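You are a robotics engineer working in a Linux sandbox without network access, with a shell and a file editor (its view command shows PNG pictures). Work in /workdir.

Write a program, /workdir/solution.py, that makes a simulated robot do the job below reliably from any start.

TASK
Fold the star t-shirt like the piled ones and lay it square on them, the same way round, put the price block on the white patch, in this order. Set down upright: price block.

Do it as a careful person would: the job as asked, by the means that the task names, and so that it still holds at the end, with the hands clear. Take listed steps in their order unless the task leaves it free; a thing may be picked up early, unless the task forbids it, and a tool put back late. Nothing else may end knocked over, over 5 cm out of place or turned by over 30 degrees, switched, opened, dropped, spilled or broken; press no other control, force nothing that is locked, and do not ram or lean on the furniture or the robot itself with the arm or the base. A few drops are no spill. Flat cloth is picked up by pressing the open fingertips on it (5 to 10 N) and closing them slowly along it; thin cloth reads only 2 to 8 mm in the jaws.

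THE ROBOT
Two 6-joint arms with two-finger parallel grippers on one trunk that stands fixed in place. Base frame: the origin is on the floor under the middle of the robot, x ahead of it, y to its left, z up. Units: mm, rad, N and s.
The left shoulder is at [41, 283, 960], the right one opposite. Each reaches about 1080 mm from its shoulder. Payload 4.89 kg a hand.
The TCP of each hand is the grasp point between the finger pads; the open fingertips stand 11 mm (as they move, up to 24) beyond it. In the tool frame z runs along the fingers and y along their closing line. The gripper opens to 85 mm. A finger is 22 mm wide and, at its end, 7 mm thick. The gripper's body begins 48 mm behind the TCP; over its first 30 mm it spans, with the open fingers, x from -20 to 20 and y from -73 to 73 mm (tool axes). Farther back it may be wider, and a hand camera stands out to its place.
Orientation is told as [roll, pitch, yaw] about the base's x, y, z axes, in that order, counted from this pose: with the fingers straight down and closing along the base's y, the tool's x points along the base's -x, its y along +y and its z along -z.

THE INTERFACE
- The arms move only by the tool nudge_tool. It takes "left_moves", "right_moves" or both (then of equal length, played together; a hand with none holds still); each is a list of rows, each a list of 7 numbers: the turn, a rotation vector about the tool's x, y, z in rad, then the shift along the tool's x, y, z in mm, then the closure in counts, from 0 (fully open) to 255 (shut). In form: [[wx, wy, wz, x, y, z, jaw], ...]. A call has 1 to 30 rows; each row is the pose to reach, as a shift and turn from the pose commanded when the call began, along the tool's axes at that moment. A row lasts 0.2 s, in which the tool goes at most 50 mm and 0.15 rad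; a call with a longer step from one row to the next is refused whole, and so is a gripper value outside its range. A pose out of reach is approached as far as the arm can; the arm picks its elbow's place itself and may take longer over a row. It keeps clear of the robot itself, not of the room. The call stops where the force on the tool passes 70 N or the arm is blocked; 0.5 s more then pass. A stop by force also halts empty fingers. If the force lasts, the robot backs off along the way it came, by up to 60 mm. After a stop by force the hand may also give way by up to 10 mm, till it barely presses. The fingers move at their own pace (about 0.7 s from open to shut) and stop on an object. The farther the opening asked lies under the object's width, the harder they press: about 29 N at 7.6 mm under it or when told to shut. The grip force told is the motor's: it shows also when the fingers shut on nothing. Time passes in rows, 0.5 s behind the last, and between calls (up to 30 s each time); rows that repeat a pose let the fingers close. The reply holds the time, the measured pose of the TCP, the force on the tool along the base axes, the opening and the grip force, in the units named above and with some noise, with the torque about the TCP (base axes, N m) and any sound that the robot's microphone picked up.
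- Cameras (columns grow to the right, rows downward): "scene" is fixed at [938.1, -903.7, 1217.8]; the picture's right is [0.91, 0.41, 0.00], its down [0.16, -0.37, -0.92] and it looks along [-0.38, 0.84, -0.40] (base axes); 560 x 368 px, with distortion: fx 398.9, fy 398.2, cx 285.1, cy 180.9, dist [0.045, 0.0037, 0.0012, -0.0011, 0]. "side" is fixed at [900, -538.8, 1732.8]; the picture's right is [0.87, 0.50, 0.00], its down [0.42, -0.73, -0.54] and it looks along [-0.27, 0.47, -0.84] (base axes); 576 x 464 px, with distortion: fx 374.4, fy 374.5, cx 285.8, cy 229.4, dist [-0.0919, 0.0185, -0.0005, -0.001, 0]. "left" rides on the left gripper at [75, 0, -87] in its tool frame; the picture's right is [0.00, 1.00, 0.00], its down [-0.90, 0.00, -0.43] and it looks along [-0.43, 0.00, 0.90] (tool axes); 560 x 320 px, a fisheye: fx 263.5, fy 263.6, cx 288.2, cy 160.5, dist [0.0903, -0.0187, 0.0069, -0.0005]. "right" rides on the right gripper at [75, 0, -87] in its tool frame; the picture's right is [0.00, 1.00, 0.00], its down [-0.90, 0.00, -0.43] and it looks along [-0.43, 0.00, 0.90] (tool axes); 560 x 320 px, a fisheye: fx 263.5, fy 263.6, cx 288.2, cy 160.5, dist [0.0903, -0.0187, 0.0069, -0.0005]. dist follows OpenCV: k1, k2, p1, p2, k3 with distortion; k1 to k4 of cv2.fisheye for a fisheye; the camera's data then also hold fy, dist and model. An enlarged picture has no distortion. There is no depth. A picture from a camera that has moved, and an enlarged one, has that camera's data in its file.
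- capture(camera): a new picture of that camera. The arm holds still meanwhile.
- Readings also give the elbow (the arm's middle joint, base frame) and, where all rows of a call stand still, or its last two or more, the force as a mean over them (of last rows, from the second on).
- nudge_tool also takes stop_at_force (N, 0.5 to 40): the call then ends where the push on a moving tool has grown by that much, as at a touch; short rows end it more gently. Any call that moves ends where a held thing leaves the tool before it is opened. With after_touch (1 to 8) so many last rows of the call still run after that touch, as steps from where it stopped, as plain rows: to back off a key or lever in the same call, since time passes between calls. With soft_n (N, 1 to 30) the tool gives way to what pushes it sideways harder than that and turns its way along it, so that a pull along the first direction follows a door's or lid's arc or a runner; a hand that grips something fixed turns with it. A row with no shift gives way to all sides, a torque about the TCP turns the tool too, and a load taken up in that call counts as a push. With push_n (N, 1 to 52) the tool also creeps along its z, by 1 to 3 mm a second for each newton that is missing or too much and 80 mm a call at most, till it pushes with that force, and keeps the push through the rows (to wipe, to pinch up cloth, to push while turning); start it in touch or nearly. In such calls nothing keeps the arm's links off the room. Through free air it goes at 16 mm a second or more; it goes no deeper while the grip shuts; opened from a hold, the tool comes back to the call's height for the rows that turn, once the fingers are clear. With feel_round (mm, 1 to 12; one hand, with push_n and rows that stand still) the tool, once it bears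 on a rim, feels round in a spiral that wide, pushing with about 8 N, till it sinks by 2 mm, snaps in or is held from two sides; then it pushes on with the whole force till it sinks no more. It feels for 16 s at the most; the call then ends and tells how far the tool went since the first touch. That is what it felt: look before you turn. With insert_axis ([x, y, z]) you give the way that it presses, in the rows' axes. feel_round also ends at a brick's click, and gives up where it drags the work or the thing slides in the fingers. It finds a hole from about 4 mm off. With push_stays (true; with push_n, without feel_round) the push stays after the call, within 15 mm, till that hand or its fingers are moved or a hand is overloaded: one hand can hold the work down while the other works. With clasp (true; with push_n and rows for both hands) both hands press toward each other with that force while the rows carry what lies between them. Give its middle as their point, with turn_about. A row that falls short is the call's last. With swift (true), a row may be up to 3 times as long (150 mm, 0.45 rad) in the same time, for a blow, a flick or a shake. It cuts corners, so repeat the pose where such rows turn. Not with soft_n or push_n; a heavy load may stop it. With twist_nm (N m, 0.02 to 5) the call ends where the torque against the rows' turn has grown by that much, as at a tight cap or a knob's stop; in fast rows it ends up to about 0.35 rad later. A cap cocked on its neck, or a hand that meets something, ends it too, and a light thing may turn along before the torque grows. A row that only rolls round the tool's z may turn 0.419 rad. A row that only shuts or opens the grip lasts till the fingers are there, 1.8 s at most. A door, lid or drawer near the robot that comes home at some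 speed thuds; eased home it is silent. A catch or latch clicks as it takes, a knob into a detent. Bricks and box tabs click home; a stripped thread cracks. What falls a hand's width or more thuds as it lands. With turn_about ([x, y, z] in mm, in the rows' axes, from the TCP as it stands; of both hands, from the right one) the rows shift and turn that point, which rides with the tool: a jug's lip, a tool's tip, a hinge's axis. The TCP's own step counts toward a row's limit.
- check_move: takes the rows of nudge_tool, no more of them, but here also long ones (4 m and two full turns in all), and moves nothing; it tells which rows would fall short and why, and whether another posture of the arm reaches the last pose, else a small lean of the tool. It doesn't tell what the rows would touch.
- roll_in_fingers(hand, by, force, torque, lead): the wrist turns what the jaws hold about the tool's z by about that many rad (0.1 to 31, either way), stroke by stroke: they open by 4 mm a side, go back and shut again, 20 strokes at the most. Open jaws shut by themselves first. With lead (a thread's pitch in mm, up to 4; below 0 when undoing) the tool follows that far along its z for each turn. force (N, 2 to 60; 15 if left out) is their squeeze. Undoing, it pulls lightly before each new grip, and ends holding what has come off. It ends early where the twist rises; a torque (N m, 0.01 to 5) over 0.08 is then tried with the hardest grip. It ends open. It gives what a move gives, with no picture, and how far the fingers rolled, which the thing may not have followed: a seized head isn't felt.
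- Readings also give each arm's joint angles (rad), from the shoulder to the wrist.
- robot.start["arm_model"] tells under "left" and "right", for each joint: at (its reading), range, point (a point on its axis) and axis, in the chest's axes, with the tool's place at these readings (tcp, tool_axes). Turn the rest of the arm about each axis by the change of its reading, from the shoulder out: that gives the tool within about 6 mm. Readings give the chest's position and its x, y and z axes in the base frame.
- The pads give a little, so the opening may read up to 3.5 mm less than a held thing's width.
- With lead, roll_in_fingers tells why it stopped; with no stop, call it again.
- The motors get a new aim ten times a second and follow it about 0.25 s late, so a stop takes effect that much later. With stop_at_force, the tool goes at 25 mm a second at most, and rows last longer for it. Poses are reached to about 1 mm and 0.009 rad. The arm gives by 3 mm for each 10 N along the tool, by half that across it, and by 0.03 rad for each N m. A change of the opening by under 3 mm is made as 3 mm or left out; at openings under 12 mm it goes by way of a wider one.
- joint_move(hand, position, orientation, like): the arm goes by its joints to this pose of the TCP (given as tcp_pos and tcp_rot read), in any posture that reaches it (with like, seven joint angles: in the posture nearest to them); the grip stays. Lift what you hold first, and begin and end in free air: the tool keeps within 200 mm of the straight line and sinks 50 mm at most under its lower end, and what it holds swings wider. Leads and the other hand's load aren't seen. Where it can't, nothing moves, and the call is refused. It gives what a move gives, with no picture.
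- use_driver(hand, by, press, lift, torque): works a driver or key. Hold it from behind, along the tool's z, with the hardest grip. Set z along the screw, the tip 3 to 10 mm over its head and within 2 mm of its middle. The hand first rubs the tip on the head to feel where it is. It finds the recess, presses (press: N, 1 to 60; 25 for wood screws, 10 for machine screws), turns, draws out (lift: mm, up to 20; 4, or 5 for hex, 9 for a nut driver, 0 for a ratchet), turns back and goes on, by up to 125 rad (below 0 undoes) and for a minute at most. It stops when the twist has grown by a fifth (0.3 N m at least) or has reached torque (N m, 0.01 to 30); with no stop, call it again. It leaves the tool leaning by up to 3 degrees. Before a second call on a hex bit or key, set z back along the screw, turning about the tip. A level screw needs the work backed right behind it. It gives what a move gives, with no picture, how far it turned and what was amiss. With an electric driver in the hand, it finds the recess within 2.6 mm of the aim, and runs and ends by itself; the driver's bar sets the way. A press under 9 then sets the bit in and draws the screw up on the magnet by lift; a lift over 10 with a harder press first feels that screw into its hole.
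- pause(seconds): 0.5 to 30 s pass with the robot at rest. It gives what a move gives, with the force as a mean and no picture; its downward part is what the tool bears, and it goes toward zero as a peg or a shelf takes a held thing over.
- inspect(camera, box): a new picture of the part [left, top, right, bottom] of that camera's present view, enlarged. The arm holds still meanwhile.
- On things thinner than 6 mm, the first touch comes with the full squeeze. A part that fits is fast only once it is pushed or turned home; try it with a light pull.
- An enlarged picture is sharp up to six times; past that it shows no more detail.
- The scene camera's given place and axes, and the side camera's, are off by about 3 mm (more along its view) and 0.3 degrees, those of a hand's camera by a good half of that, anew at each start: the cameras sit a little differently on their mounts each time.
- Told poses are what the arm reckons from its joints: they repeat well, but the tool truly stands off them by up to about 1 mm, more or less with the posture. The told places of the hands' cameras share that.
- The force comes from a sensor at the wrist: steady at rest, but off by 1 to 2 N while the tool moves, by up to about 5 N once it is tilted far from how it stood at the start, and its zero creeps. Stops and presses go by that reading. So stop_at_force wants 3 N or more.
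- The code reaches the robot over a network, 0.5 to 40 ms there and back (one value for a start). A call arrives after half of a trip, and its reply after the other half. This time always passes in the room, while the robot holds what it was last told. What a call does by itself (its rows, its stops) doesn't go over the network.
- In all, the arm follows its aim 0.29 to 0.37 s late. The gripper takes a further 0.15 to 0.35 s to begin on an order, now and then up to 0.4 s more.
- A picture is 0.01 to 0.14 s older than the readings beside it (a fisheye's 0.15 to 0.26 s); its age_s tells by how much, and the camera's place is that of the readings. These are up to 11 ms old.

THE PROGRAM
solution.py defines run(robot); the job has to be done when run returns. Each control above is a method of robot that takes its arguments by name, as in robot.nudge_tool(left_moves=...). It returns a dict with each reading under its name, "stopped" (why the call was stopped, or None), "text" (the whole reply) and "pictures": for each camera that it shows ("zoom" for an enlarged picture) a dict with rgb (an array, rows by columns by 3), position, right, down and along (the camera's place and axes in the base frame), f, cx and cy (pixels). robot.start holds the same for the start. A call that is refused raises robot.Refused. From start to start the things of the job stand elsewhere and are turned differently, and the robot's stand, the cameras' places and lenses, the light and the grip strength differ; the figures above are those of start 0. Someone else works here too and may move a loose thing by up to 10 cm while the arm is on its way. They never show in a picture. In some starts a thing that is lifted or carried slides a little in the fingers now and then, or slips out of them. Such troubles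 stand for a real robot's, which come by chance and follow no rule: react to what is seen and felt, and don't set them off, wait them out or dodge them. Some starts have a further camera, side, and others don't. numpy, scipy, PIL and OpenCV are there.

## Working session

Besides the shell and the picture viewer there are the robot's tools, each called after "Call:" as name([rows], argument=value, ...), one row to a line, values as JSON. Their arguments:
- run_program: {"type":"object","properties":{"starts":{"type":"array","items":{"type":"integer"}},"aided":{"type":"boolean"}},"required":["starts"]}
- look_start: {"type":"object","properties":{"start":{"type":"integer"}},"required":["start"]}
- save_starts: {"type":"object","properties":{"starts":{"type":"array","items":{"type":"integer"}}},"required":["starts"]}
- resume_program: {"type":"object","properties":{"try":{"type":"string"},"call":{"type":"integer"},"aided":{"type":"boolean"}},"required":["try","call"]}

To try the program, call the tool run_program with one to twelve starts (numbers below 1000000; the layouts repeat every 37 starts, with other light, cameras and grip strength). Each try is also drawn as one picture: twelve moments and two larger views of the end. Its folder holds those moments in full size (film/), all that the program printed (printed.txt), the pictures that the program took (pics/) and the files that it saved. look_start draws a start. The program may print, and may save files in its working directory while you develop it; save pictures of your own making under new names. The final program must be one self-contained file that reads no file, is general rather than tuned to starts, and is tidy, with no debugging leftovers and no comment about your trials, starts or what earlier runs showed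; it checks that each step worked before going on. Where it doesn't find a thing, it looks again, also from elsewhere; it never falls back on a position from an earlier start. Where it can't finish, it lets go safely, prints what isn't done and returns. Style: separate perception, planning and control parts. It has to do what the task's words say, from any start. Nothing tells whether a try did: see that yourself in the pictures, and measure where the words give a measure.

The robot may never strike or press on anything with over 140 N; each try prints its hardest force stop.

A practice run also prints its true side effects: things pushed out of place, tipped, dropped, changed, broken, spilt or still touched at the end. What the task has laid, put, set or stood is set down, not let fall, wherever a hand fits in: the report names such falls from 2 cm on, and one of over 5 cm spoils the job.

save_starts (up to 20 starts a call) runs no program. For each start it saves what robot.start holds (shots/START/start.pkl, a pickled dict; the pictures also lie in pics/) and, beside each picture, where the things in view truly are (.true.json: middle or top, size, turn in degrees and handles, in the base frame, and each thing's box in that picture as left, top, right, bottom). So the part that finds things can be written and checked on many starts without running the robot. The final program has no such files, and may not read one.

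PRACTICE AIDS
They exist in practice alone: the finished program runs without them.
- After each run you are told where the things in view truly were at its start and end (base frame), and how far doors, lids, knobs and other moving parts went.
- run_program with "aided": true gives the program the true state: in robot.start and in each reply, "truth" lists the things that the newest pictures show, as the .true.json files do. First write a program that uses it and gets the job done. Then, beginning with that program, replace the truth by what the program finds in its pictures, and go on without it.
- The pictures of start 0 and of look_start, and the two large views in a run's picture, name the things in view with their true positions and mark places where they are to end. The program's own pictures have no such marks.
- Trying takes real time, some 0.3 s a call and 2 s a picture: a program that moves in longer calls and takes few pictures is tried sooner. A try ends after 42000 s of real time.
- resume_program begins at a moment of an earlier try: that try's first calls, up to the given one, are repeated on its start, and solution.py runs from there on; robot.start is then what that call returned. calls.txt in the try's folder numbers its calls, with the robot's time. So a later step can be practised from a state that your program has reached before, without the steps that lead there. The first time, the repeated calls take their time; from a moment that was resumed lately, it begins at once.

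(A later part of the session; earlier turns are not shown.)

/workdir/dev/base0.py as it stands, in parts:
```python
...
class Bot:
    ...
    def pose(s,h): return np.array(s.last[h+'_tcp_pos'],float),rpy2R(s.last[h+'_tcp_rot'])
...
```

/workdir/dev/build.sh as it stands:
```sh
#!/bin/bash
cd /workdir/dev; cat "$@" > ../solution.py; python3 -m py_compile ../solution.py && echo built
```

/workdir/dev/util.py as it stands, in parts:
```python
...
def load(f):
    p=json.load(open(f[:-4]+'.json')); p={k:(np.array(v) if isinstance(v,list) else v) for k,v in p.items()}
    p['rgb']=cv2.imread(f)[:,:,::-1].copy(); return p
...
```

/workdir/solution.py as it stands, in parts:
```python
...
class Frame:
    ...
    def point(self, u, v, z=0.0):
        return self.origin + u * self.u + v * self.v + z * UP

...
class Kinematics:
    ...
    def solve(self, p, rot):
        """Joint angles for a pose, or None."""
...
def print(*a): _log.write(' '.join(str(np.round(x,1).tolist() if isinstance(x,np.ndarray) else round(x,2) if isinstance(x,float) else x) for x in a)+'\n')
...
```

```bash
cd /workdir; cat dev/p4_rig.py dev/d_dev.py dev/a1.py
```

```text
# --------------------------------------------------------------------------
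# Control
# --------------------------------------------------------------------------

JAW_WIDTH = 85.0
CAMERA_IN_TOOL = np.array([75.0, 0.0, -87.0])
CAMERA_SLANT = 0.445
PAD_HALF_WIDTH = 11.0


def tip_reach(gap):
    """How far the fingertips stand beyond the TCP at an opening."""
    return 11.0 + 13.0 * (1 - (gap / JAW_WIDTH) ** 1.7)


class Rig:
    """The two arms and the cameras. A waypoint is (place, orientation, opening); None keeps it."""

    def __init__(self, robot):
        self.robot, self.state = robot, robot.start
        chest = np.array(robot.start["chest position"], float)
        self.arm = {h: Kinematics(ARM_MODEL(robot)[h], chest) for h in HANDS}
        self.aim = {h: self.measured(h) for h in HANDS}
        self.opening = {h: self.gap(h) if self.gap(h) > 12 else 0.0 for h in HANDS}

    def measured(self, hand):
        rot = Rotation.from_euler("xyz", self.state[hand + "_tcp_rot"]).as_matrix()
        return np.array(self.state[hand + "_tcp_pos"], float), rot @ FINGERS_DOWN

    def place(self, hand):
        return self.aim[hand][0].copy()

    def gap(self, hand):
        return self.state[hand + "_finger_gap"]

    def force(self, hand):
        return np.array(self.state[hand + "_wrist_force"], float)

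    def holds(self, hand):
        return self.opening[hand] < 12 and self.gap(hand) > 0.8

    def reaches(self, hand, p, rot):
        return self.arm[hand].solve(np.asarray(p, float), rot) is not None

    def _note(self, reply):
        if "left_tcp_pos" in reply:
            self.state = reply
        return reply

    def _rows(self, hand, path):
        origin, axes = self.aim[hand]
        return [[*map(float, rotvec(axes.T @ rot)), *map(float, axes.T @ (p - origin)),
                 int(np.clip(round(255 * (1 - gap / JAW_WIDTH)), 0, 255))] for p, rot, gap in path]

    def play(self, paths, **options):
        """Runs one pose a row for each hand. Returns whether a stop ended it."""
        feeling = "stop_at_force" in options or "push_n" in options
        for first in range(0, len(next(iter(paths.values()))), 30):
            parts = {h: path[first:first + 30] for h, path in paths.items()}
            moves = {h + "_moves": self._rows(h, part) for h, part in parts.items()}
            stopped = self._note(self.robot.nudge_tool(**moves, **options))["stopped"]
            TRACE(self, parts, options)
            short = False
            for hand, part in parts.items():
                p, rot, self.opening[hand] = part[-1]
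                off = dist(self.measured(hand)[0], p) > 12
                self.aim[hand] = self.measured(hand) if stopped or feeling or off else (p, rot)
                short |= off
            if stopped and "stop_at_force" in options:
                return True
            if stopped or (short and not feeling):
                raise Trouble(f"a move ended early: {stopped or 'the pose is out of reach'}")
        return False

    def route(self, goals, speed=240.0, rest=0):
        """Rows through the waypoints of one or both hands, which pass them together."""
        now = {h: (*self.aim[h], self.opening[h]) for h in goals}
        paths = {h: [] for h in goals}
        for k in range(max(map(len, goals.values()))):
            ahead = {}
            for hand, way in goals.items():
                goal = (*way[min(k, len(way) - 1)], None, None)
                ahead[hand] = tuple(old if new is None else new for old, new in zip(now[hand], goal))
            spins = {h: rotvec(now[h][1].T @ ahead[h][1]) for h in goals}
            count = int(np.ceil(max(max(dist(now[h][0], ahead[h][0]) / (0.2 * speed),
                                        np.linalg.norm(spins[h]) / 0.145, 1) for h in goals)))
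            for hand in goals:
                (p, rot, gap), (q, _, new_gap) = now[hand], ahead[hand]
                for s in np.arange(1, count + 1) / count:
                    paths[hand].append((p + s * (np.asarray(q, float) - p), rot @ turn(s * spins[hand]),
                                        gap + s * (new_gap - gap)))
                now[hand] = paths[hand][-1]
        return {h: path + path[-1:] * rest for h, path in paths.items()}

    def move(self, goals, speed=240.0, rest=0, **options):
        return self.play(self.route(goals, speed, rest), **options)

    def capture(self, camera):
        return self._note(self.robot.capture(camera=camera))["pictures"][camera]

    def enlarge(self, camera, view, points, margin=10):
        """An enlarged picture of the part of a camera's view that holds these points."""
        pixels = project(view, points)
        size = np.array(view["rgb"].shape[1::-1])
        low = np.clip(pixels.min(0) - margin, 0, size - 30)
        high = np.clip(pixels.max(0) + margin, low + 30, size)
        reply = self.robot.inspect(camera=camera, box=[int(x) for x in (*low, *high)])
        return self._note(reply)["pictures"]["zoom"]


import time, pickle, os, traceback
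_log=open('log.txt','w',buffering=1); _T0=time.time(); _N=[0]
def print(*a): _log.write(' '.join(str(np.round(x,1).tolist() if isinstance(x,np.ndarray) else round(x,2) if isinstance(x,float) else x) for x in a)+'\n')
def ARM_MODEL(robot):
    if 'arm_model' in robot.start: return robot.start['arm_model']
    return pickle.load(open('/workdir/shots/0/start.pkl','rb'))['arm_model']
def TRACE(rig,parts,opt):
    s=rig.state
    print(f"   t={s['t']} r={time.time()-_T0:.0f} n={len(next(iter(parts.values())))}",*[f"{h[0]}:{np.round(s[h+'_tcp_pos']).astype(int).tolist()} F{s[h+'_wrist_force']} gap {s[h+'_finger_gap']}/{s[h+'_gripper_force']}" for h in parts],(s['stopped'] or '')[:120])
def SAVE(tag,**kw):
    os.makedirs('d',exist_ok=True); _N[0]+=1
    def pack(x):
        if isinstance(x,dict): return {k:(cv2.imencode('.png',v)[1].tobytes() if k=='rgb' else pack(v)) for k,v in x.items()}
        if isinstance(x,(list,tuple)): return [pack(v) for v in x]
        if isinstance(x,Frame): return {'origin':x.origin,'angle':x.angle}
        return x
    pickle.dump(pack(kw),open(f'd/{_N[0]:02d}_{tag}.pkl','wb'))
def TEE(rig,cams=('scene','side','left','right')):
    for c in cams:
        rig.capture(c)
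        for t in rig.state.get('truth') or []:
            if 'star' in t['name']:
                print('   truth',np.array(t['own_corners']).astype(int).tolist(),t['neck'],t['lies_open']); return t
def START():
    return int(os.getcwd().split('start')[-1].split('_')[0])
def TRUE0():
    import json,glob
    th={}
    for f in glob.glob(f'/workdir/shots/{START()%37}/pics/*.true.json'):
        for t in json.load(open(f))['things']: th[t['name']]=t
    return th


Z=740.0
def pose_for(rig,h,p,tilt=0.0,direction=None,spin=0.0,gap=None,top=1.45):
    p=np.array(p,float); d=rig.arm[h].outward(p) if direction is None else direction
    for t in np.arange(tilt,top,0.1):
        R=tool_frame(d,t,spin)
        if rig.reaches(h,p,R): return (p,R,gap)
    raise Trouble(f'unreachable {h} {p.round()}')
def look_pose(rig,h,target,rng,elev=1.45,direction=None):
    """camera looks at target from range rng, elev above level"""
    d=rig.arm[h].outward(target) if direction is None else direction
    for e in np.arange(elev,0.3,-0.08) if elev>0.3 else [elev]:
        R=tool_frame(d,np.pi/2-e-CAMERA_SLANT)
        cam=target-rng*(heading(d)*np.cos(e)-UP*np.sin(e))
        p=cam-R@CAMERA_IN_TOOL
        if rig.reaches(h,p,R): return (p,R,JAW_WIDTH)
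    raise Trouble('no view')
def top_view(rig,h,T,u,v,tag,half=(240,260),others={}):
    c=T.point(u+40,v,Z)
    rig.move({h:[look_pose(rig,h,c,430,direction=T.angle)],**others})
    pic=rig.capture(h); t=[x for x in rig.state['truth'] if 'star' in x['name']]
    z=rig.enlarge(h,pic,[T.point(u+a*half[0],v+b*half[1],Z) for a in(-1,1) for b in(-1,1)])
    t=t[0] if t else TEE(rig)
    print(tag,np.round(T.local(np.array(t['own_corners']+[t['neck']]))).tolist(),np.array(t['own_corners'])[:,2]-Z,t['lies_open'])
    SAVE(tag,pics=[pic,z],truth=t,T=T); return t
def pinch(rig,spots,gap0=40,z=Z+2,via=None,push=7):
    """spots: hand -> (point, R)"""
    def tcp(p,R,gap,lift=0): return at_height(p,z+lift)-R[:,2]*tip_reach(gap)+UP*PAD_HALF_WIDTH*abs(R[2,0])*0.8
    rig.move({h:[(tcp(p,R,gap0,60),R,gap0),(tcp(p,R,gap0,12),),(tcp(p,R,gap0,0),)] for h,(p,R) in spots.items()})
    gaps=[gap0]*2+list(np.arange(gap0-7,13,-7))+[0]*4
    rig.play({h:[(rig.place(h)+tcp(p,R,g)-tcp(p,R,gap0),R,g) for g in gaps] for h,(p,R) in spots.items()},push_n=push)
    for h in spots:
        if not rig.holds(h): print('EMPTY',h)
def pinch_frame(rig,h,p,T,tilt=0.0,also=()):
    for t in np.arange(tilt,1.0,0.1):
        d=T.angle+np.clip(wrap(rig.arm[h].outward(p)-T.angle),-t*0.6,t*0.6)
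        R=tool_frame(d,t)
        if all(rig.reaches(h,at_height(q,Z+z)-R[:,2]*22,R) for q in (p,*also) for z in(0,70)): return R
    raise Trouble('no pinch frame')
def hang_spot(rig,T):
    p=T.point(110,300)
    while rig.arm['right'].radius(p)>950: p=p+10*unit(T.point(0,-150)-p)
    return p
def regrasp(rig,hold,spot,which,length):
    free=OTHER[hold]; top=rig.place(hold); low=at_height(spot,top[2]-length)
    d=rig.arm[free].outward(spot); pics=[]; ts=[]
    for a in VIEW[free]:
        rig.move({free:[look_pose(rig,free,low+UP*40,300,0.0,d+a)]})
        pics.append(rig.capture(free)); ts.append(TEE(rig,(free,'scene','side')))
    pics.append(rig.capture('scene'))
    t=ts[-1]; oc=np.array(t['own_corners']); i=which(oc); g=oc[i]+18*unit(top-oc[i]); print('target',i,dist(top,oc[i]))
    R=tool_frame(d,1.3)
    rig.move({free:[(g-R[:,2]*130,R,JAW_WIDTH)]}); pics.append(rig.capture(free)); t=TEE(rig,(free,'scene','side')); ts.append(t)
    SAVE('hang',pics=pics,truth=ts,top=top,free=free,target=i)
    oc=np.array(t['own_corners']); g=oc[i]+20*unit(top-oc[i])
    rig.move({free:[(g+R[:,2]*6,R),(g+R[:,2]*5,R,0)]},rest=4)
    if not rig.holds(free): raise Trouble('missed')
    return i
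VIEW={'left':(-0.5,0.45),'right':(0.5,-0.45)}
def line(rig,T,u,v,z,w,tilt=0.3,gap=None):
    return {h:pose_for(rig,h,T.point(u,v+s*w/2,z),tilt,gap=gap) for h,s in(('left',1),('right',-1))}
def way(*ls): return {h:[l[h] for l in ls] for h in HANDS}
def umax(rig,T,v,w,r=1035):
    u=420
    while any(rig.arm[h].radius(T.point(u,v+s*w/2))>r for h,s in(('left',1),('right',-1))): u-=5
    return u
def run(robot):
    try: work(Rig(robot))
    except Exception: print(traceback.format_exc()[-700:])
def setup(rig):
    th=TRUE0(); pa=th['white patch']; return th,Frame(pa['top'],np.radians(pa['yaw']+90))
def to_B(rig,th,T):
    tub=th['white tub']; c=np.array(tub['centre']); a=T.angle+wrap(np.radians(tub['yaw']+90)-T.angle,np.pi); U=Frame(c,a)
    heap=U.local(th['blue star t-shirt']['centre'])
    pics=[]
    rig.move({'left':[look_pose(rig,'left',at_height(c,Z+40),400,direction=T.angle)],'right':[look_pose(rig,'right',T.point(110,-90,Z),400,direction=None if rig.arm['right'].radius(T.point(110,-90))>900 else T.angle)]})
    for h,pts in(('left',[U.point(x,y,Z+80) for x in(-180,180) for y in(-200,200)]),('right',[T.point(x,y,Z) for x in(-80,330) for y in(-320,150)])):
        p=rig.capture(h); pics+=[p,rig.enlarge(h,p,pts)]
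    SAVE('survey',pics=pics,T=T)
    g=U.point(0,-133,Z+72); U2=Frame(T.point(max(130,min(200,T.local(c)[0])),755),T.angle); g2=U2.point(0,-133,Z+72)
    R=pinch_frame(rig,'left',g,U,also=[]); tl=np.arccos(-R[2,2])+0.1; R=tool_frame(a,tl); R2=tool_frame(T.angle,tl)
    spot=hang_spot(rig,T)
    rig.move({'left':[(g+UP*110,R,30),(g,R),(g-UP,R,0)],'right':[pose_for(rig,'right',[480,-250,1080],0.9,gap=85)]},rest=3)
    rig.move({'left':[(g+UP*2,),(g2+UP*2,R2),(g2,),(g2-UP,None,30),(g2,),(g2+UP*110,)]},speed=200)
    p=U2.point(*heap); R=pinch_frame(rig,'left',p,U2); R=tool_frame(T.angle,np.arccos(-R[2,2]))
    rig.move({'left':[(at_height(p,Z+165),R,52),(at_height(p,Z+58),),(at_height(p,Z+57),None,0)]},rest=4)
    hold='left'; held=None
    rig.move({hold:[pose_for(rig,hold,at_height(p,Z+350),0.5),pose_for(rig,hold,at_height(spot,Z+470),0.9)]})
    length=280
    for k in range(3):
        which=(lambda oc:5-held) if held in(2,3) else (lambda oc:int(oc[:,2].argmin()))
        i=regrasp(rig,hold,spot,which,length); free=OTHER[hold]
        if held in(2,3): break
        held=i; L=dist(rig.place(hold),rig.place(free))*0.8; u,v=T.local(spot)
        rig.move(way(line(rig,T,u,v,Z+430,L,1.0)))
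        side=T.v*(1 if hold=='left' else -1)
        rig.move({hold:[(rig.place(hold)+UP,None,85)]},rest=2)
        rig.move({hold:[(rig.place(hold)-heading(rig.arm[hold].outward(spot))*220+side*40,)],free:[pose_for(rig,free,at_height(spot,Z+590),1.2)]})
        hold=free; length=450
    W=400; V=310; um=umax(rig,T,V,W); print('umax',um)
    ua=min(um,265)
    rig.move(way(line(rig,T,30,V,Z+380,W-30,0.9),line(rig,T,-30,V,Z+330,W,0.9)),rest=1)
    TEE(rig); SAVE('spread',pics=[rig.capture(c) for c in('scene','left','right')])
    rig.move(way(line(rig,T,-45,V,Z+270,W,0.9),line(rig,T,40,V,Z+160,W,0.9),line(rig,T,ua-50,V,Z+85,W,0.8),line(rig,T,ua,V,Z+75,W,0.8)),speed=200)
    rig.move({h:[(rig.place(h)+UP,None,60),(rig.place(h),),(rig.place(h)+UP,),(rig.place(h)-rig.aim[h][1][:,2]*70+UP*40,)] for h in HANDS})
    t=top_view(rig,'left',T,120,V,'A',others={'right':[pose_for(rig,'right',T.point(-60,60,Z+220),0.3,gap=85)]})
    oc=np.array(t['own_corners'])[:2]; oc=oc[np.argsort(-T.local(oc)[:,1])]
    e=unit(oc[0]-oc[1]); n=np.cross(e,UP)
    sp={}
    for h,q,s in(('left',oc[0],-1),('right',oc[1],1)):
        q=q+s*e*24+n*14; sp[h]=(q,pinch_frame(rig,h,q,T))
    rig.move({h:[(at_height(q,Z+130),R,40)] for h,(q,R) in sp.items()})
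    pinch(rig,sp)
    W=262; V=320; um=umax(rig,T,V,W); ub=min(um,400); print('umax',um)
    u0=T.local(oc.mean(0))[0]
    rig.move(way(line(rig,T,u0+60,V,Z+150,W,0.3),line(rig,T,ub-120,V,Z+460,W,0.8)),rest=2)
    TEE(rig); v=rig.capture('scene'); SAVE('hemhold',pics=[v,rig.enlarge('scene',v,[T.point(ub-120+a,V+b,Z+z) for a in(-100,100) for b in(-230,230) for z in(0,460)])])
    first=line(rig,T,ub-120,V,Z+460,W,1.0); rig.move(way(first))
    def row(u,z): return {h:(T.point(u,V+s*W/2,Z+z),first[h][1],0) for h,s in(('left',1),('right',-1))}
    rig.play(way(row(ub-60,450),row(ub,430),row(ub,370),row(ub-20,300)),swift=True) if VAR['fling'] else rig.move(way(row(ub,420),row(ub-5,390),row(ub-60,320)))
    rig.move(way(line(rig,T,60,V,Z+110,W,0.4),line(rig,T,-25,V,Z+45,W,0.2)),speed=200)
    TEE(rig); v=rig.capture('scene'); SAVE('laid',pics=[v,rig.enlarge('scene',v,[T.point(a,V+b,Z) for a in(-60,420) for b in(-230,230)])])
    return V,W
def release(rig,hs,up=90):
    rig.move({h:[(rig.place(h)+UP*0.5,None,32),(rig.place(h),),(rig.place(h)+UP*0.5,),(rig.place(h)+UP*up,)] for h in hs})
def arc(rig,h,a,b,height,end=30,n=6,R=None):
    z0=rig.place(h)[2]
    return [(at_height(a+(b-a)*(1-np.cos(s*np.pi))/2,z0+(Z+end-z0)*s+height*np.sin(s*np.pi)),R) for s in np.arange(1,n+1)/n]
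def park(rig,T,h):
    return [pose_for(rig,h,T.point(-60,40 if h=='right' else 560,Z+230),0.3,gap=85)]
def work(rig):
    th,T=setup(rig); global VAR
    k=START()//37
    VAR=dict(fling=k%2==1); print(VAR)
    V,W=to_B(rig,th,T)
    if k%4<2:
        rig.move(way(line(rig,T,-25,V,Z+30,W,0.2))); release(rig,HANDS)
        t=top_view(rig,'left',T,170,V,'B',others={'right':park(rig,T,'right')})
        return
    for h,s in(('right',-1),('left',1)):
        a=rig.place(h); rig.move({h:arc(rig,h,a,a-T.v*s*85,30,36)}); release(rig,[h])
        if h=='right': rig.move({h:park(rig,T,h)})
    t=top_view(rig,'left',T,170,V,'B2')
```

```bash
cd /workdir; cat dev/util.py dev/sheet.py; ls runs shots | head -80; cat shots/2/pics/*scene*.true.json | head -120
```

```text
import json,glob,os,pickle,sys
import numpy as np,cv2
src=open('/workdir/dev/base0.py').read()
exec(src[src.index('def project'):src.index('def zoom_on')])
def load(f):
    p=json.load(open(f[:-4]+'.json')); p={k:(np.array(v) if isinstance(v,list) else v) for k,v in p.items()}
    p['rgb']=cv2.imread(f)[:,:,::-1].copy(); return p
def truth(i):
    th={}
    for f in glob.glob(f'/workdir/shots/{i%37}/pics/*.true.json'):
        for t in json.load(open(f))['things']: th[t['name']]=t
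    return th
def tframe(i):
    t=truth(i)['white patch']; a=np.radians(t['yaw']+90)
    return np.array(t['top'][:2]),np.array([np.cos(a),np.sin(a)]),np.array([-np.sin(a),np.cos(a)])
def rect(pic,o,u,v,ur,vr,z,res=2,grid=100):
    U,V=np.meshgrid(np.arange(ur[1],ur[0],-res),np.arange(vr[1],vr[0],-res),indexing='ij')
    P=np.concatenate([o+U[...,None]*u+V[...,None]*v,np.full(U.shape+(1,),z)],-1)
    q=project(pic,P).astype(np.float32)
    im=cv2.remap(pic['rgb'][:,:,::-1],q[...,0],q[...,1],cv2.INTER_LINEAR)
    if grid:
        for a in range(int(np.ceil(ur[0]/grid))*grid,ur[1],grid):
            for b in range(int(np.ceil(vr[0]/grid))*grid,vr[1],grid):
                cv2.circle(im,(int((vr[1]-b)/res),int((ur[1]-a)/res)),2,(0,0,255) if a and b else (0,255,0),-1)
    return im
import sys,cv2,numpy as np,glob,os
def sheet(files,out,cols=3,w=560,h=None):
    ims=[]
    for f in files:
        im=cv2.imread(f) if isinstance(f,str) else f
        s=w/im.shape[1]
        if h: s=min(s,h/im.shape[0])
        im=cv2.resize(im,None,fx=s,fy=s,interpolation=cv2.INTER_AREA if s<1 else cv2.INTER_CUBIC)
        if isinstance(f,str): cv2.putText(im,os.path.basename(f)[:-4],(3,14),0,0.5,(0,255,255),1)
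        ims.append(im)
    rows=[]
    for a in range(0,len(ims),cols):
        r=ims[a:a+cols]; H=max(i.shape[0] for i in r)
        row=np.zeros((H,w*cols,3),np.uint8)
        for k,i in enumerate(r): row[:i.shape[0],k*w:k*w+min(w,i.shape[1])]=i[:,:w]
        rows.append(row)
    cv2.imwrite(out,np.vstack(rows))
if __name__=='__main__':
    cols=int(sys.argv[1]); w=int(sys.argv[2])
    sheet(sys.argv[3:],'/workdir/tmp/s.jpg',cols,w,w)
runs:
003_start0
004_start0
004_start6
004_start9
005_start0
005_start31
005_start6
005_start9
006_start0
006_start6
006_start9
007_start6

shots:
0
1
10
11
12
13
14
15
16
17
18
19
2
20
21
22
23
24
25
26
27
28
29
3
30
31
32
33
34
35
36
4
5
6
7
8
9
{"time_s": 0.0, "things": [{"name": "blue star t-shirt", "centre": [855.0, 419.0, 778.0], "corners": [[748.0, 400.0, 757.0], [884.0, 313.0, 753.0], [953.0, 440.0, 762.0], [749.0, 489.0, 750.0]], "top_z": 864.0, "own_corners": [[791.0, 395.0, 746.0], [843.0, 414.0, 745.0], [914.0, 341.0, 745.0], [771.0, 475.0, 749.0]], "lies_open": 0.21, "neck": [940.0, 446.0, 745.0], "box": [395, 124, 456, 156]}, {"name": "price block", "centre": [712.0, -428.0, 755.0], "size": [52.0, 26.0, 30.0], "yaw": 123.0, "tilt": 0, "foot_top_z": [740.0, 770.0], "box": [253, 299, 269, 333]}, {"name": "white patch", "top": [654.0, -197.0, 748.0], "size": [80.0, 45.0], "yaw": -92.0}, {"name": "white tub", "centre": [850.0, 414.0, 780.0], "size": [270.0, 220.0, 80.0], "yaw": -70.0, "tilt": 0, "foot_top_z": [740.0, 820.0], "box": [385, 123, 472, 179]}, {"name": "folded blue t-shirt", "centre": [826.0, -209.0, 779.0], "size": [189.0, 229.0, 21.0], "yaw": -91.0, "tilt": 0, "foot_top_z": [769.0, 790.0], "box": [298, 220, 418, 303]}, {"name": "black stall board", "centre": [792.0, -203.0, 744.0], "size": [240.0, 335.0, 8.0], "yaw":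 -92.0, "tilt": 0, "foot_top_z": [740.0, 748.0], "box": [251, 211, 434, 333]}, {"name": "folded blue t-shirt", "centre": [836.0, -207.0, 758.0], "size": [189.0, 229.0, 21.0], "yaw": -94.0, "tilt": 0, "foot_top_z": [746.0, 770.0], "box": [301, 252, 419, 310]}]}
```

Call:
look_start(start=2)

```text
t: 0.0
left_tcp_pos: [675.9, 303.7, 1042.1]
left_tcp_rot: [0.0, 0.001, 0.002]
left_wrist_force: [0.0, 0.0, 0.0]
left_moment: [0.0, 0.0, 0.0]
left_finger_gap: 85.3
left_gripper_force: 0.0
left_joint angles: [-0.03, 0.309, 0.0, 1.47, 1.777, 1.571, -0.028]
left_elbow: [188.9, 417.1, 1365.0]
right_tcp_pos: [584.1, -223.3, 1097.1]
right_tcp_rot: [0.0, -0.002, 0.0]
right_wrist_force: [0.0, 0.0, 0.0]
right_moment: [0.0, 0.0, 0.0]
right_finger_gap: 85.3
right_gripper_force: 0.2
right_joint angles: [0.117, 0.127, 0.0, 1.553, 1.681, 1.571, 0.117]
right_elbow: [112.0, -407.0, 1382.1]
chest position: [-0.1, -0.0, 960.1]
chest axes: [[1.0, 0.0, 0.0], [0.0, 1.0, 0.0], [0.0, 0.0, 1.0]]
pictures: runs/008_start2/pics/000_scene.png, runs/008_start2/pics/000_right.png, runs/008_start2/pics/000_left.png, runs/008_start2/pics/000_side.png
```

View /workdir/runs/008_start2/pics/000_side.png

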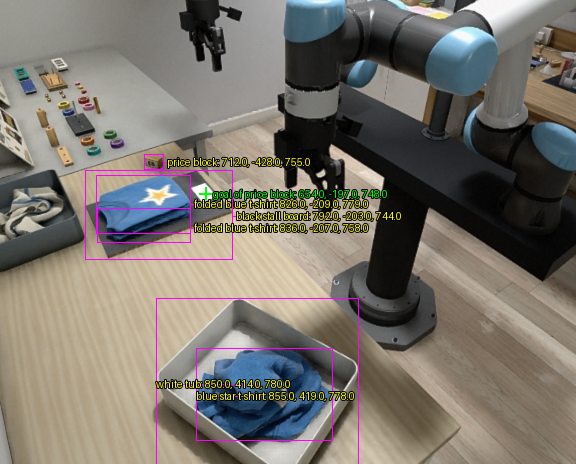

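View /workdir/runs/008_start2/pics/000_scene.png

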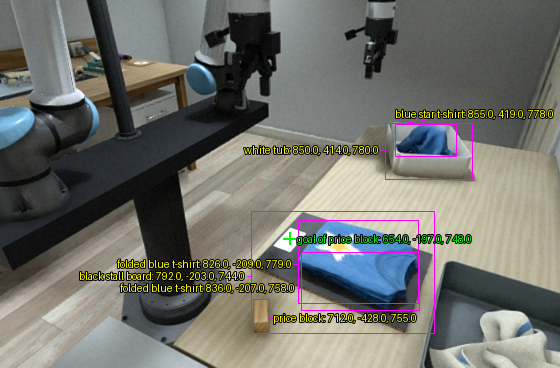

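```bash
cd /workdir; mkdir -p tmp/fake; cat > dev/fake.py <<'EOF'
"""kinematic stub: runs solution.py without cloth, to catch code errors and unreachable rows"""
import sys,os,pickle,numpy as np,json,glob
from scipy.spatial.transform import Rotation
FD=np.diag([-1.,1,-1])
class Refused(Exception): pass
class Fake:
    Refused=Refused
    def __init__(s,i,ns):
        s.start=pickle.load(open(f'/workdir/shots/{i%37}/start.pkl','rb')); s.st={k:v for k,v in s.start.items() if k not in('pictures','arm_model')}
        s.ns=ns; s.st['stopped']=None
        s.kin={h:ns['Kinematics'](s.start['arm_model'][h],np.array(s.start['chest position'])) for h in('left','right')}
        s.pose={h:(np.array(s.st[h+'_tcp_pos'],float),Rotation.from_euler('xyz',s.st[h+'_tcp_rot']).as_matrix()@FD) for h in s.kin}
        s.bad=[]; s.hook=None
    def nudge_tool(s,left_moves=None,right_moves=None,swift=False,**o):
        for h,m in(('left',left_moves),('right',right_moves)):
            if m is None: continue
            assert 1<=len(m)<=30
            p0,R0=s.pose[h]; pp,Rp=p0,R0
            for r in m:
                p=p0+R0@np.array(r[3:6]); R=R0@Rotation.from_rotvec(r[:3]).as_matrix()
                rv=Rotation.from_matrix(Rp.T@R).as_rotvec(); a=np.linalg.norm(rv); k=3 if swift else 1
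                roll=np.linalg.norm(rv[:2])<1e-3 and np.linalg.norm(p-pp)<1e-3
                assert np.linalg.norm(p-pp)<=50*k+1e-6 and a<=(0.419 if roll else 0.15*k)+1e-6,(h,np.linalg.norm(p-pp),a)
                if s.kin[h].solve(p,R) is None: s.bad.append((round(s.st['t'],1),h,p.round().tolist()))
                pp,Rp=p,R
            s.pose[h]=(p,R); s.st[h+'_tcp_pos']=p.tolist(); s.st[h+'_tcp_rot']=Rotation.from_matrix(R@FD).as_euler('xyz').tolist()
            s.st[h+'_finger_gap']=max(2.5,85*(1-r[6]/255)); n=len(m)
        s.st['t']=round(s.st['t']+0.2*n+0.5,1); return dict(s.st)
    def pic(s,camera):
        p=dict(s.start['pictures'].get(camera) or s.start['pictures']['scene'])
        if camera in s.pose:
            q,R=s.pose[camera]; p.update(position=q+R@[75,0,-87],right=R@[0,1,0],down=R@[-.9,0,-.43],along=R@[-.43,0,.9])
        return p
    def capture(s,camera):
        if s.hook: s.st['truth']=s.hook(s)
        return dict(s.st,pictures={camera:s.pic(camera)})
    def inspect(s,camera,box): return dict(s.st,pictures={'zoom':s.pic(camera)})
    def pause(s,seconds): s.st['t']+=seconds; return dict(s.st)
def hook(s):
    th,T=s.ns['setup'](None)
    hi=[h for h in s.pose if s.st[h+'_finger_gap']<5 and s.pose[h][0][2]>1150]
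    if len(hi)==1:
        p=s.pose[hi[0]][0]; L=p[2]-740-180 if p[2]<1250 else 450
        oc=[p-[0,30,L-50],p-[0,-30,L-60],p-[10,10,L-20],p-[0,0,L]]
    else: oc=[T.point(-30,310+159,741),T.point(-30,310-159,741),T.point(250,530,741),T.point(250,90,741)]
    return [dict(name='star',own_corners=[list(x) for x in oc],neck=list(oc[0]),lies_open=1)]
if __name__=='__main__':
    for i in map(int,sys.argv[1:]):
        d=f'/workdir/tmp/fake/x_start{i}'; os.makedirs(d,exist_ok=True); os.chdir(d)
        ns={}; exec(compile(open('/workdir/solution.py').read(),'solution.py','exec'),ns)
        ns['SAVE']=lambda *a,**k:None
        r=Fake(i,ns); r.hook=hook; ns['run'](r)
        log=open('log.txt').read()
        print(i,'t',r.st['t'],'bad',len(r.bad),r.bad[:3],log[log.index('File')-20:][-400:] if 'File' in log else '')
EOF
python3 dev/fake.py 2 41 79 118 9 48 87 127 17 60 99 137 28 67 105 144 36
```

```text
2 t 60.0 bad 0 [] 
41 t 59.8 bad 0 [] 
79 t 65.7 bad 0 [] 
118 t 66.1 bad 0 [] 
9 t 60.2 bad 0 [] 
48 t 61.4 bad 0 [] 
87 t 65.9 bad 0 [] 
127 t 66.9 bad 0 [] 
17 t 60.8 bad 0 [] 
60 t 61.0 bad 0 [] 
99 t 66.5 bad 0 [] 
137 t 65.5 bad 0 [] 
28 t 61.6 bad 13 [(28.3, 'left', [440.0, 432.0, 950.0]), (28.3, 'left', [436.0, 408.0, 950.0]), (28.3, 'left', [432.0, 383.0, 950.0])] 
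67 t 59.6 bad 0 [] 
105 t 66.3 bad 0 [] 
144 t 66.1 bad 0 [] 
36 t 59.0 bad 0 [] 
```

Call:
run_program(starts=[2,9,17,41,48,60,79,87,99,118,127,137], aided=true)

```text
start 2: the program ran to its end; ended at 51 s after 44 calls; force stops 0; side effects: none; picture: runs/009_start2/film.png
truly, at the start (base frame, mm): blue star t-shirt middle [855.0, 419.0, 778.0], its own corners (two of the hem, then the upper outer ends) [[791.0, 395.0, 746.0], [843.0, 414.0, 745.0], [914.0, 341.0, 745.0], [771.0, 475.0, 749.0]], the middle of its top edge [940.0, 446.0, 745.0], 21% lying open; price block middle [712.0, -428.0, 755.0], turned 123.0 degrees; white patch top [654.0, -197.0, 748.0], turned -92.0 degrees; white tub middle [850.0, 414.0, 780.0], turned -70.0 degrees; folded blue t-shirt middle [826.0, -209.0, 779.0], turned -91.0 degrees; black stall board middle [792.0, -203.0, 744.0], turned -92.0 degrees; folded blue t-shirt middle [836.0, -207.0, 758.0], turned -94.0 degrees
truly, at the end (base frame, mm): blue star t-shirt middle [937.0, 134.0, 757.0], its own corners (two of the hem, then the upper outer ends) [[985.0, 186.0, 751.0], [990.0, 327.0, 742.0], [963.0, 334.0, 747.0], [899.0, -103.0, 757.0]], the middle of its top edge [1022.0, 98.0, 742.0], 36% lying open; price block middle [712.0, -428.0, 755.0], turned 123.0 degrees; white patch top [654.0, -197.0, 748.0], turned -92.0 degrees; black stall board middle [792.0, -203.0, 744.0], turned -92.0 degrees; folded blue t-shirt middle [826.0, -209.0, 779.0], turned -91.0 degrees; folded blue t-shirt middle [836.0, -207.0, 758.0], turned -94.0 degrees

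start 9: the program ran to its end; ended at 64 s after 48 calls; force stops 0; side effects: fair tee is still touched; picture: runs/009_start9/film.png
truly, at the start (base frame, mm): blue star t-shirt middle [674.0, 297.0, 778.0], its own corners (two of the hem, then the upper outer ends) [[607.0, 312.0, 746.0], [662.0, 299.0, 745.0], [681.0, 199.0, 745.0], [634.0, 389.0, 749.0]], the middle of its top edge [760.0, 273.0, 745.0], 21% lying open; price block middle [586.0, -536.0, 755.0], turned 58.0 degrees; white patch top [558.0, -324.0, 748.0], turned -92.0 degrees; folded blue t-shirt middle [730.0, -334.0, 779.0], turned -91.0 degrees; folded blue t-shirt middle [740.0, -332.0, 758.0], turned -93.0 degrees; black stall board middle [695.0, -328.0, 744.0], turned -92.0 degrees; white tub middle [667.0, 295.0, 780.0], turned -102.0 degrees; grey tub middle [999.0, -420.0, 780.0], turned -90.0 degrees; tea towel middle [1004.0, -437.0, 767.0], its own corners [[980.0, -396.0, 745.0], [1091.0, -401.0, 751.0], [1112.0, -462.0, 824.0], [920.0, -551.0, 752.0]], 23% lying open
truly, at the end (base frame, mm): blue star t-shirt middle [859.0, -96.0, 1069.0], its own corners (two of the hem, then the upper outer ends) [[906.0, -138.0, 1168.0], [855.0, 80.0, 1161.0], [934.0, -81.0, 1127.0], [847.0, -159.0, 821.0]], the middle of its top edge [917.0, -131.0, 1059.0], 17% lying open; price block middle [586.0, -536.0, 755.0], turned 58.0 degrees; white patch top [558.0, -324.0, 748.0], turned -92.0 degrees

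start 17: the program ran to its end; ended at 77 s after 62 calls; force stops 0; side effects: none; picture: runs/009_start17/film.png
truly, at the start (base frame, mm): blue star t-shirt middle [829.0, 508.0, 778.0], its own corners (two of the hem, then the upper outer ends) [[760.0, 501.0, 746.0], [816.0, 506.0, 745.0], [866.0, 417.0, 745.0], [762.0, 584.0, 749.0]], the middle of its top edge [918.0, 512.0, 745.0], 21% lying open; price block middle [689.0, -299.0, 755.0], turned 116.0 degrees; white patch top [605.0, -115.0, 748.0], turned -94.0 degrees; folded blue t-shirt middle [777.0, -131.0, 779.0], turned -92.0 degrees; black stall board middle [742.0, -124.0, 744.0], turned -94.0 degrees; folded blue t-shirt middle [787.0, -130.0, 758.0], turned -95.0 degrees; white tub middle [823.0, 504.0, 780.0], turned -84.0 degrees
truly, at the end (base frame, mm): blue star t-shirt middle [669.0, 204.0, 754.0], its own corners (two of the hem, then the upper outer ends) [[583.0, 58.0, 752.0], [725.0, 317.0, 743.0], [653.0, 376.0, 743.0], [847.0, 60.0, 751.0]], the middle of its top edge [623.0, 159.0, 763.0], 32% lying open; price block middle [689.0, -299.0, 755.0], turned 116.0 degrees; white patch top [605.0, -115.0, 748.0], turned -94.0 degrees; black stall board middle [742.0, -124.0, 744.0], turned -94.0 degrees; folded blue t-shirt middle [777.0, -131.0, 779.0], turned -92.0 degrees; folded blue t-shirt middle [787.0, -130.0, 758.0], turned -95.0 degrees

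start 41: the program ran to its end; ended at 58 s after 44 calls; force stops 0; side effects: none; picture: runs/009_start41/film.png
truly, at the start (base frame, mm): blue star t-shirt middle [850.0, 316.0, 778.0], its own corners (two of the hem, then the upper outer ends) [[789.0, 283.0, 746.0], [839.0, 309.0, 745.0], [919.0, 246.0, 745.0], [759.0, 360.0, 749.0]], the middle of its top edge [930.0, 354.0, 745.0], 20% lying open; price block middle [784.0, -497.0, 755.0], turned 84.0 degrees; white patch top [699.0, -271.0, 748.0], turned -89.0 degrees; folded blue t-shirt middle [871.0, -272.0, 779.0], turned -87.0 degrees; black stall board middle [836.0, -268.0, 744.0], turned -89.0 degrees; folded blue t-shirt middle [882.0, -266.0, 758.0], turned -90.0 degrees
truly, at the end (base frame, mm): blue star t-shirt middle [961.0, 80.0, 756.0], its own corners (two of the hem, then the upper outer ends) [[1036.0, 129.0, 748.0], [995.0, 273.0, 755.0], [966.0, 289.0, 754.0], [952.0, -165.0, 764.0]], the middle of its top edge [1051.0, 53.0, 742.0], 36% lying open; price block middle [784.0, -497.0, 755.0], turned 84.0 degrees; white patch top [699.0, -271.0, 748.0], turned -89.0 degrees; black stall board middle [836.0, -268.0, 744.0], turned -89.0 degrees; folded blue t-shirt middle [871.0, -272.0, 779.0], turned -87.0 degrees; folded blue t-shirt middle [882.0, -266.0, 758.0], turned -90.0 degrees

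start 48: the program ran to its end; ended at 58 s after 44 calls; force stops 0; side effects: none; picture: runs/009_start48/film.png
truly, at the start (base frame, mm): blue star t-shirt middle [785.0, 418.0, 778.0], its own corners (two of the hem, then the upper outer ends) [[716.0, 420.0, 746.0], [772.0, 418.0, 745.0], [809.0, 323.0, 745.0], [730.0, 502.0, 749.0]], the middle of its top edge [874.0, 409.0, 745.0], 21% lying open; price block middle [631.0, -388.0, 755.0], turned 78.0 degrees; white patch top [562.0, -170.0, 748.0], turned -90.0 degrees; folded blue t-shirt middle [734.0, -175.0, 779.0], turned -89.0 degrees; black stall board middle [699.0, -170.0, 744.0], turned -90.0 degrees; folded blue t-shirt middle [744.0, -171.0, 758.0], turned -91.0 degrees; white tub middle [779.0, 415.0, 780.0], turned -92.0 degrees
truly, at the end (base frame, mm): blue star t-shirt middle [828.0, 188.0, 756.0], its own corners (two of the hem, then the upper outer ends) [[895.0, 241.0, 755.0], [873.0, 375.0, 744.0], [825.0, 395.0, 750.0], [818.0, -59.0, 749.0]], the middle of its top edge [905.0, 165.0, 742.0], 33% lying open; price block middle [631.0, -388.0, 755.0], turned 78.0 degrees; white patch top [561.0, -170.0, 748.0], turned -90.0 degrees; black stall board middle [699.0, -170.0, 744.0], turned -90.0 degrees; folded blue t-shirt middle [734.0, -175.0, 779.0], turned -89.0 degrees; folded blue t-shirt middle [744.0, -171.0, 758.0], turned -91.0 degrees

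start 60: the program ran to its end; ended at 74 s after 62 calls; force stops 0; side effects: none; picture: runs/009_start60/film.png
truly, at the start (base frame, mm): blue star t-shirt middle [758.0, 439.0, 778.0], its own corners (two of the hem, then the upper outer ends) [[690.0, 440.0, 746.0], [746.0, 438.0, 745.0], [784.0, 344.0, 745.0], [701.0, 522.0, 749.0]], the middle of its top edge [847.0, 432.0, 745.0], 21% lying open; price block middle [626.0, -395.0, 755.0], turned 108.0 degrees; white patch top [558.0, -173.0, 748.0], turned -91.0 degrees; folded blue t-shirt middle [730.0, -180.0, 779.0], turned -89.0 degrees; black stall board middle [696.0, -175.0, 744.0], turned -91.0 degrees; folded blue t-shirt middle [740.0, -177.0, 758.0], turned -92.0 degrees; white tub middle [752.0, 436.0, 780.0], turned -91.0 degrees
truly, at the end (base frame, mm): blue star t-shirt middle [719.0, 177.0, 745.0], its own corners (two of the hem, then the upper outer ends) [[527.0, -3.0, 745.0], [510.0, 288.0, 741.0], [798.0, 287.0, 741.0], [850.0, -20.0, 751.0]], the middle of its top edge [911.0, 207.0, 742.0], 88% lying open; price block middle [626.0, -395.0, 755.0], turned 108.0 degrees; white patch top [558.0, -173.0, 748.0], turned -91.0 degrees; black stall board middle [696.0, -175.0, 744.0], turned -91.0 degrees; folded blue t-shirt middle [730.0, -180.0, 779.0], turned -89.0 degrees; folded blue t-shirt middle [740.0, -177.0, 758.0], turned -92.0 degrees

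start 79: the program ran to its end; ended at 57 s after 44 calls; force stops 0; side effects: none; picture: runs/009_start79/film.png
truly, at the start (base frame, mm): blue star t-shirt middle [823.0, 370.0, 778.0], its own corners (two of the hem, then the upper outer ends) [[756.0, 386.0, 746.0], [811.0, 372.0, 745.0], [828.0, 272.0, 745.0], [785.0, 463.0, 749.0]], the middle of its top edge [908.0, 344.0, 745.0], 21% lying open; price block middle [764.0, -429.0, 755.0], turned 62.0 degrees; white patch top [705.0, -199.0, 748.0], turned -92.0 degrees; folded blue t-shirt middle [877.0, -210.0, 779.0], turned -91.0 degrees; black stall board middle [842.0, -204.0, 744.0], turned -92.0 degrees; folded blue t-shirt middle [887.0, -207.0, 758.0], turned -93.0 degrees
truly, at the end (base frame, mm): blue star t-shirt middle [990.0, 160.0, 755.0], its own corners (two of the hem, then the upper outer ends) [[1083.0, 198.0, 760.0], [1050.0, 307.0, 756.0], [1029.0, 354.0, 759.0], [963.0, -98.0, 749.0]], the middle of its top edge [1047.0, 132.0, 742.0], 38% lying open; price block middle [764.0, -429.0, 755.0], turned 62.0 degrees; white patch top [705.0, -199.0, 748.0], turned -92.0 degrees; black stall board middle [842.0, -204.0, 744.0], turned -92.0 degrees; folded blue t-shirt middle [877.0, -210.0, 779.0], turned -91.0 degrees; folded blue t-shirt middle [887.0, -207.0, 758.0], turned -93.0 degrees

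start 87: the program ran to its end; ended at 84 s after 65 calls; force stops 0; side effects: none; picture: runs/009_start87/film.png
truly, at the start (base frame, mm): blue star t-shirt middle [830.0, 491.0, 778.0], its own corners (two of the hem, then the upper outer ends) [[764.0, 471.0, 746.0], [818.0, 487.0, 745.0], [884.0, 409.0, 745.0], [750.0, 553.0, 749.0]], the middle of its top edge [916.0, 512.0, 745.0], 21% lying open; price block middle [772.0, -360.0, 755.0], turned 99.0 degrees; white patch top [712.0, -170.0, 748.0], turned -90.0 degrees; white tub middle [825.0, 486.0, 780.0], turned -73.0 degrees
truly, at the end (base frame, mm): blue star t-shirt middle [864.0, 139.0, 749.0], its own corners (two of the hem, then the upper outer ends) [[667.0, 71.0, 747.0], [680.0, 222.0, 759.0], [1012.0, 315.0, 748.0], [916.0, 1.0, 747.0]], the middle of its top edge [1054.0, 100.0, 745.0], 69% lying open; price block middle [772.0, -360.0, 755.0], turned 99.0 degrees; white patch top [711.0, -170.0, 748.0], turned -90.0 degrees; black stall board middle [849.0, -170.0, 744.0], turned -90.0 degrees; folded blue t-shirt middle [884.0, -175.0, 779.0], turned -89.0 degrees; folded blue t-shirt middle [894.0, -171.0, 758.0], turned -91.0 degrees

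start 99: the program ran to its end; ended at 82 s after 65 calls; force stops 0; side effects: none; picture: runs/009_start99/film.png
truly, at the start (base frame, mm): blue star t-shirt middle [787.0, 305.0, 778.0], its own corners (two of the hem, then the upper outer ends) [[719.0, 316.0, 746.0], [775.0, 307.0, 745.0], [800.0, 208.0, 745.0], [742.0, 395.0, 749.0]], the middle of its top edge [874.0, 286.0, 745.0], 21% lying open; price block middle [764.0, -478.0, 755.0], turned 77.0 degrees; white patch top [654.0, -236.0, 748.0], turned -93.0 degrees; white tub middle [780.0, 303.0, 780.0], turned -99.0 degrees
truly, at the end (base frame, mm): blue star t-shirt middle [738.0, 87.0, 753.0], its own corners (two of the hem, then the upper outer ends) [[830.0, 255.0, 748.0], [679.0, 214.0, 742.0], [714.0, 49.0, 741.0], [923.0, -18.0, 756.0]], the middle of its top edge [732.0, -19.0, 748.0], 48% lying open; price block middle [764.0, -478.0, 755.0], turned 77.0 degrees; white patch top [654.0, -236.0, 748.0], turned -93.0 degrees; black stall board middle [792.0, -242.0, 744.0], turned -93.0 degrees; folded blue t-shirt middle [826.0, -248.0, 779.0], turned -91.0 degrees; folded blue t-shirt middle [836.0, -247.0, 758.0], turned -94.0 degrees

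start 118: the program ran to its end; ended at 87 s after 65 calls; force stops 0; side effects: none; picture: runs/009_start118/film.png
truly, at the start (base frame, mm): blue star t-shirt middle [743.0, 419.0, 778.0], its own corners (two of the hem, then the upper outer ends) [[674.0, 416.0, 746.0], [730.0, 418.0, 745.0], [774.0, 326.0, 745.0], [682.0, 499.0, 749.0]], the middle of its top edge [832.0, 417.0, 745.0], 21% lying open; price block middle [723.0, -347.0, 755.0], turned 93.0 degrees; white patch top [654.0, -140.0, 748.0], turned -89.0 degrees; white tub middle [737.0, 415.0, 780.0], turned -88.0 degrees; folded blue t-shirt middle [826.0, -141.0, 779.0], turned -88.0 degrees; black stall board middle [791.0, -137.0, 744.0], turned -89.0 degrees; folded blue t-shirt middle [837.0, -136.0, 758.0], turned -90.0 degrees
truly, at the end (base frame, mm): blue star t-shirt middle [823.0, 185.0, 748.0], its own corners (two of the hem, then the upper outer ends) [[621.0, 110.0, 748.0], [618.0, 248.0, 754.0], [931.0, 357.0, 741.0], [930.0, 16.0, 748.0]], the middle of its top edge [1001.0, 184.0, 742.0], 70% lying open; price block middle [723.0, -347.0, 755.0], turned 93.0 degrees; white patch top [654.0, -140.0, 748.0], turned -89.0 degrees; black stall board middle [791.0, -137.0, 744.0], turned -89.0 degrees; folded blue t-shirt middle [826.0, -141.0, 779.0], turned -88.0 degrees; folded blue t-shirt middle [837.0, -136.0, 758.0], turned -90.0 degrees

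start 127: the program ran to its end; ended at 64 s after 48 calls; force stops 0; side effects: fair tee is still touched; picture: runs/009_start127/film.png
truly, at the start (base frame, mm): blue star t-shirt middle [779.0, 353.0, 778.0], its own corners (two of the hem, then the upper outer ends) [[716.0, 327.0, 746.0], [768.0, 348.0, 745.0], [841.0, 277.0, 745.0], [694.0, 406.0, 749.0]], the middle of its top edge [864.0, 383.0, 745.0], 21% lying open; price block middle [695.0, -414.0, 755.0], turned 97.0 degrees; white patch top [606.0, -222.0, 748.0], turned -85.0 degrees; folded blue t-shirt middle [778.0, -214.0, 779.0], turned -84.0 degrees; black stall board middle [743.0, -212.0, 744.0], turned -85.0 degrees; folded blue t-shirt middle [790.0, -205.0, 758.0], turned -87.0 degrees
truly, at the end (base frame, mm): blue star t-shirt middle [871.0, 127.0, 770.0], its own corners (two of the hem, then the upper outer ends) [[858.0, 170.0, 742.0], [909.0, 268.0, 883.0], [917.0, 312.0, 744.0], [853.0, -98.0, 757.0]], the middle of its top edge [865.0, 125.0, 742.0], 28% lying open; price block middle [695.0, -414.0, 755.0], turned 97.0 degrees; white patch top [606.0, -222.0, 748.0], turned -85.0 degrees; folded blue t-shirt middle [778.0, -214.0, 779.0], turned -84.0 degrees; folded blue t-shirt middle [790.0, -205.0, 758.0], turned -87.0 degrees; black stall board middle [743.0, -212.0, 744.0], turned -85.0 degrees; white tub middle [741.0, 548.0, 780.0], turned -85.0 degrees; grey tub middle [1049.0, -320.0, 780.0], turned -90.0 degrees; tea towel middle [1054.0, -337.0, 767.0], its own corners [[1030.0, -297.0, 745.0], [1141.0, -302.0, 751.0], [1161.0, -363.0, 824.0], [970.0, -451.0, 752.0]], 23% lying open

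start 137: the program ran to its end; ended at 53 s after 44 calls; force stops 0; side effects: none; picture: runs/009_start137/film.png
truly, at the start (base frame, mm): blue star t-shirt middle [858.0, 350.0, 778.0], its own corners (two of the hem, then the upper outer ends) [[795.0, 325.0, 746.0], [847.0, 345.0, 745.0], [919.0, 273.0, 745.0], [774.0, 404.0, 749.0]], the middle of its top edge [943.0, 378.0, 745.0], 21% lying open; price block middle [792.0, -475.0, 755.0], turned 105.0 degrees; white patch top [709.0, -247.0, 748.0], turned -89.0 degrees; black stall board middle [846.0, -245.0, 744.0], turned -89.0 degrees; folded blue t-shirt middle [881.0, -250.0, 779.0], turned -88.0 degrees; folded blue t-shirt middle [891.0, -245.0, 758.0], turned -91.0 degrees
truly, at the end (base frame, mm): blue star t-shirt middle [990.0, 97.0, 758.0], its own corners (two of the hem, then the upper outer ends) [[993.0, 145.0, 742.0], [1012.0, 290.0, 742.0], [1020.0, 294.0, 741.0], [970.0, -150.0, 752.0]], the middle of its top edge [980.0, 65.0, 742.0], 34% lying open; price block middle [792.0, -475.0, 755.0], turned 105.0 degrees; white patch top [709.0, -247.0, 748.0], turned -89.0 degrees; black stall board middle [846.0, -245.0, 744.0], turned -89.0 degrees; folded blue t-shirt middle [881.0, -250.0, 779.0], turned -88.0 degrees; folded blue t-shirt middle [891.0, -245.0, 758.0], turned -91.0 degrees
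```

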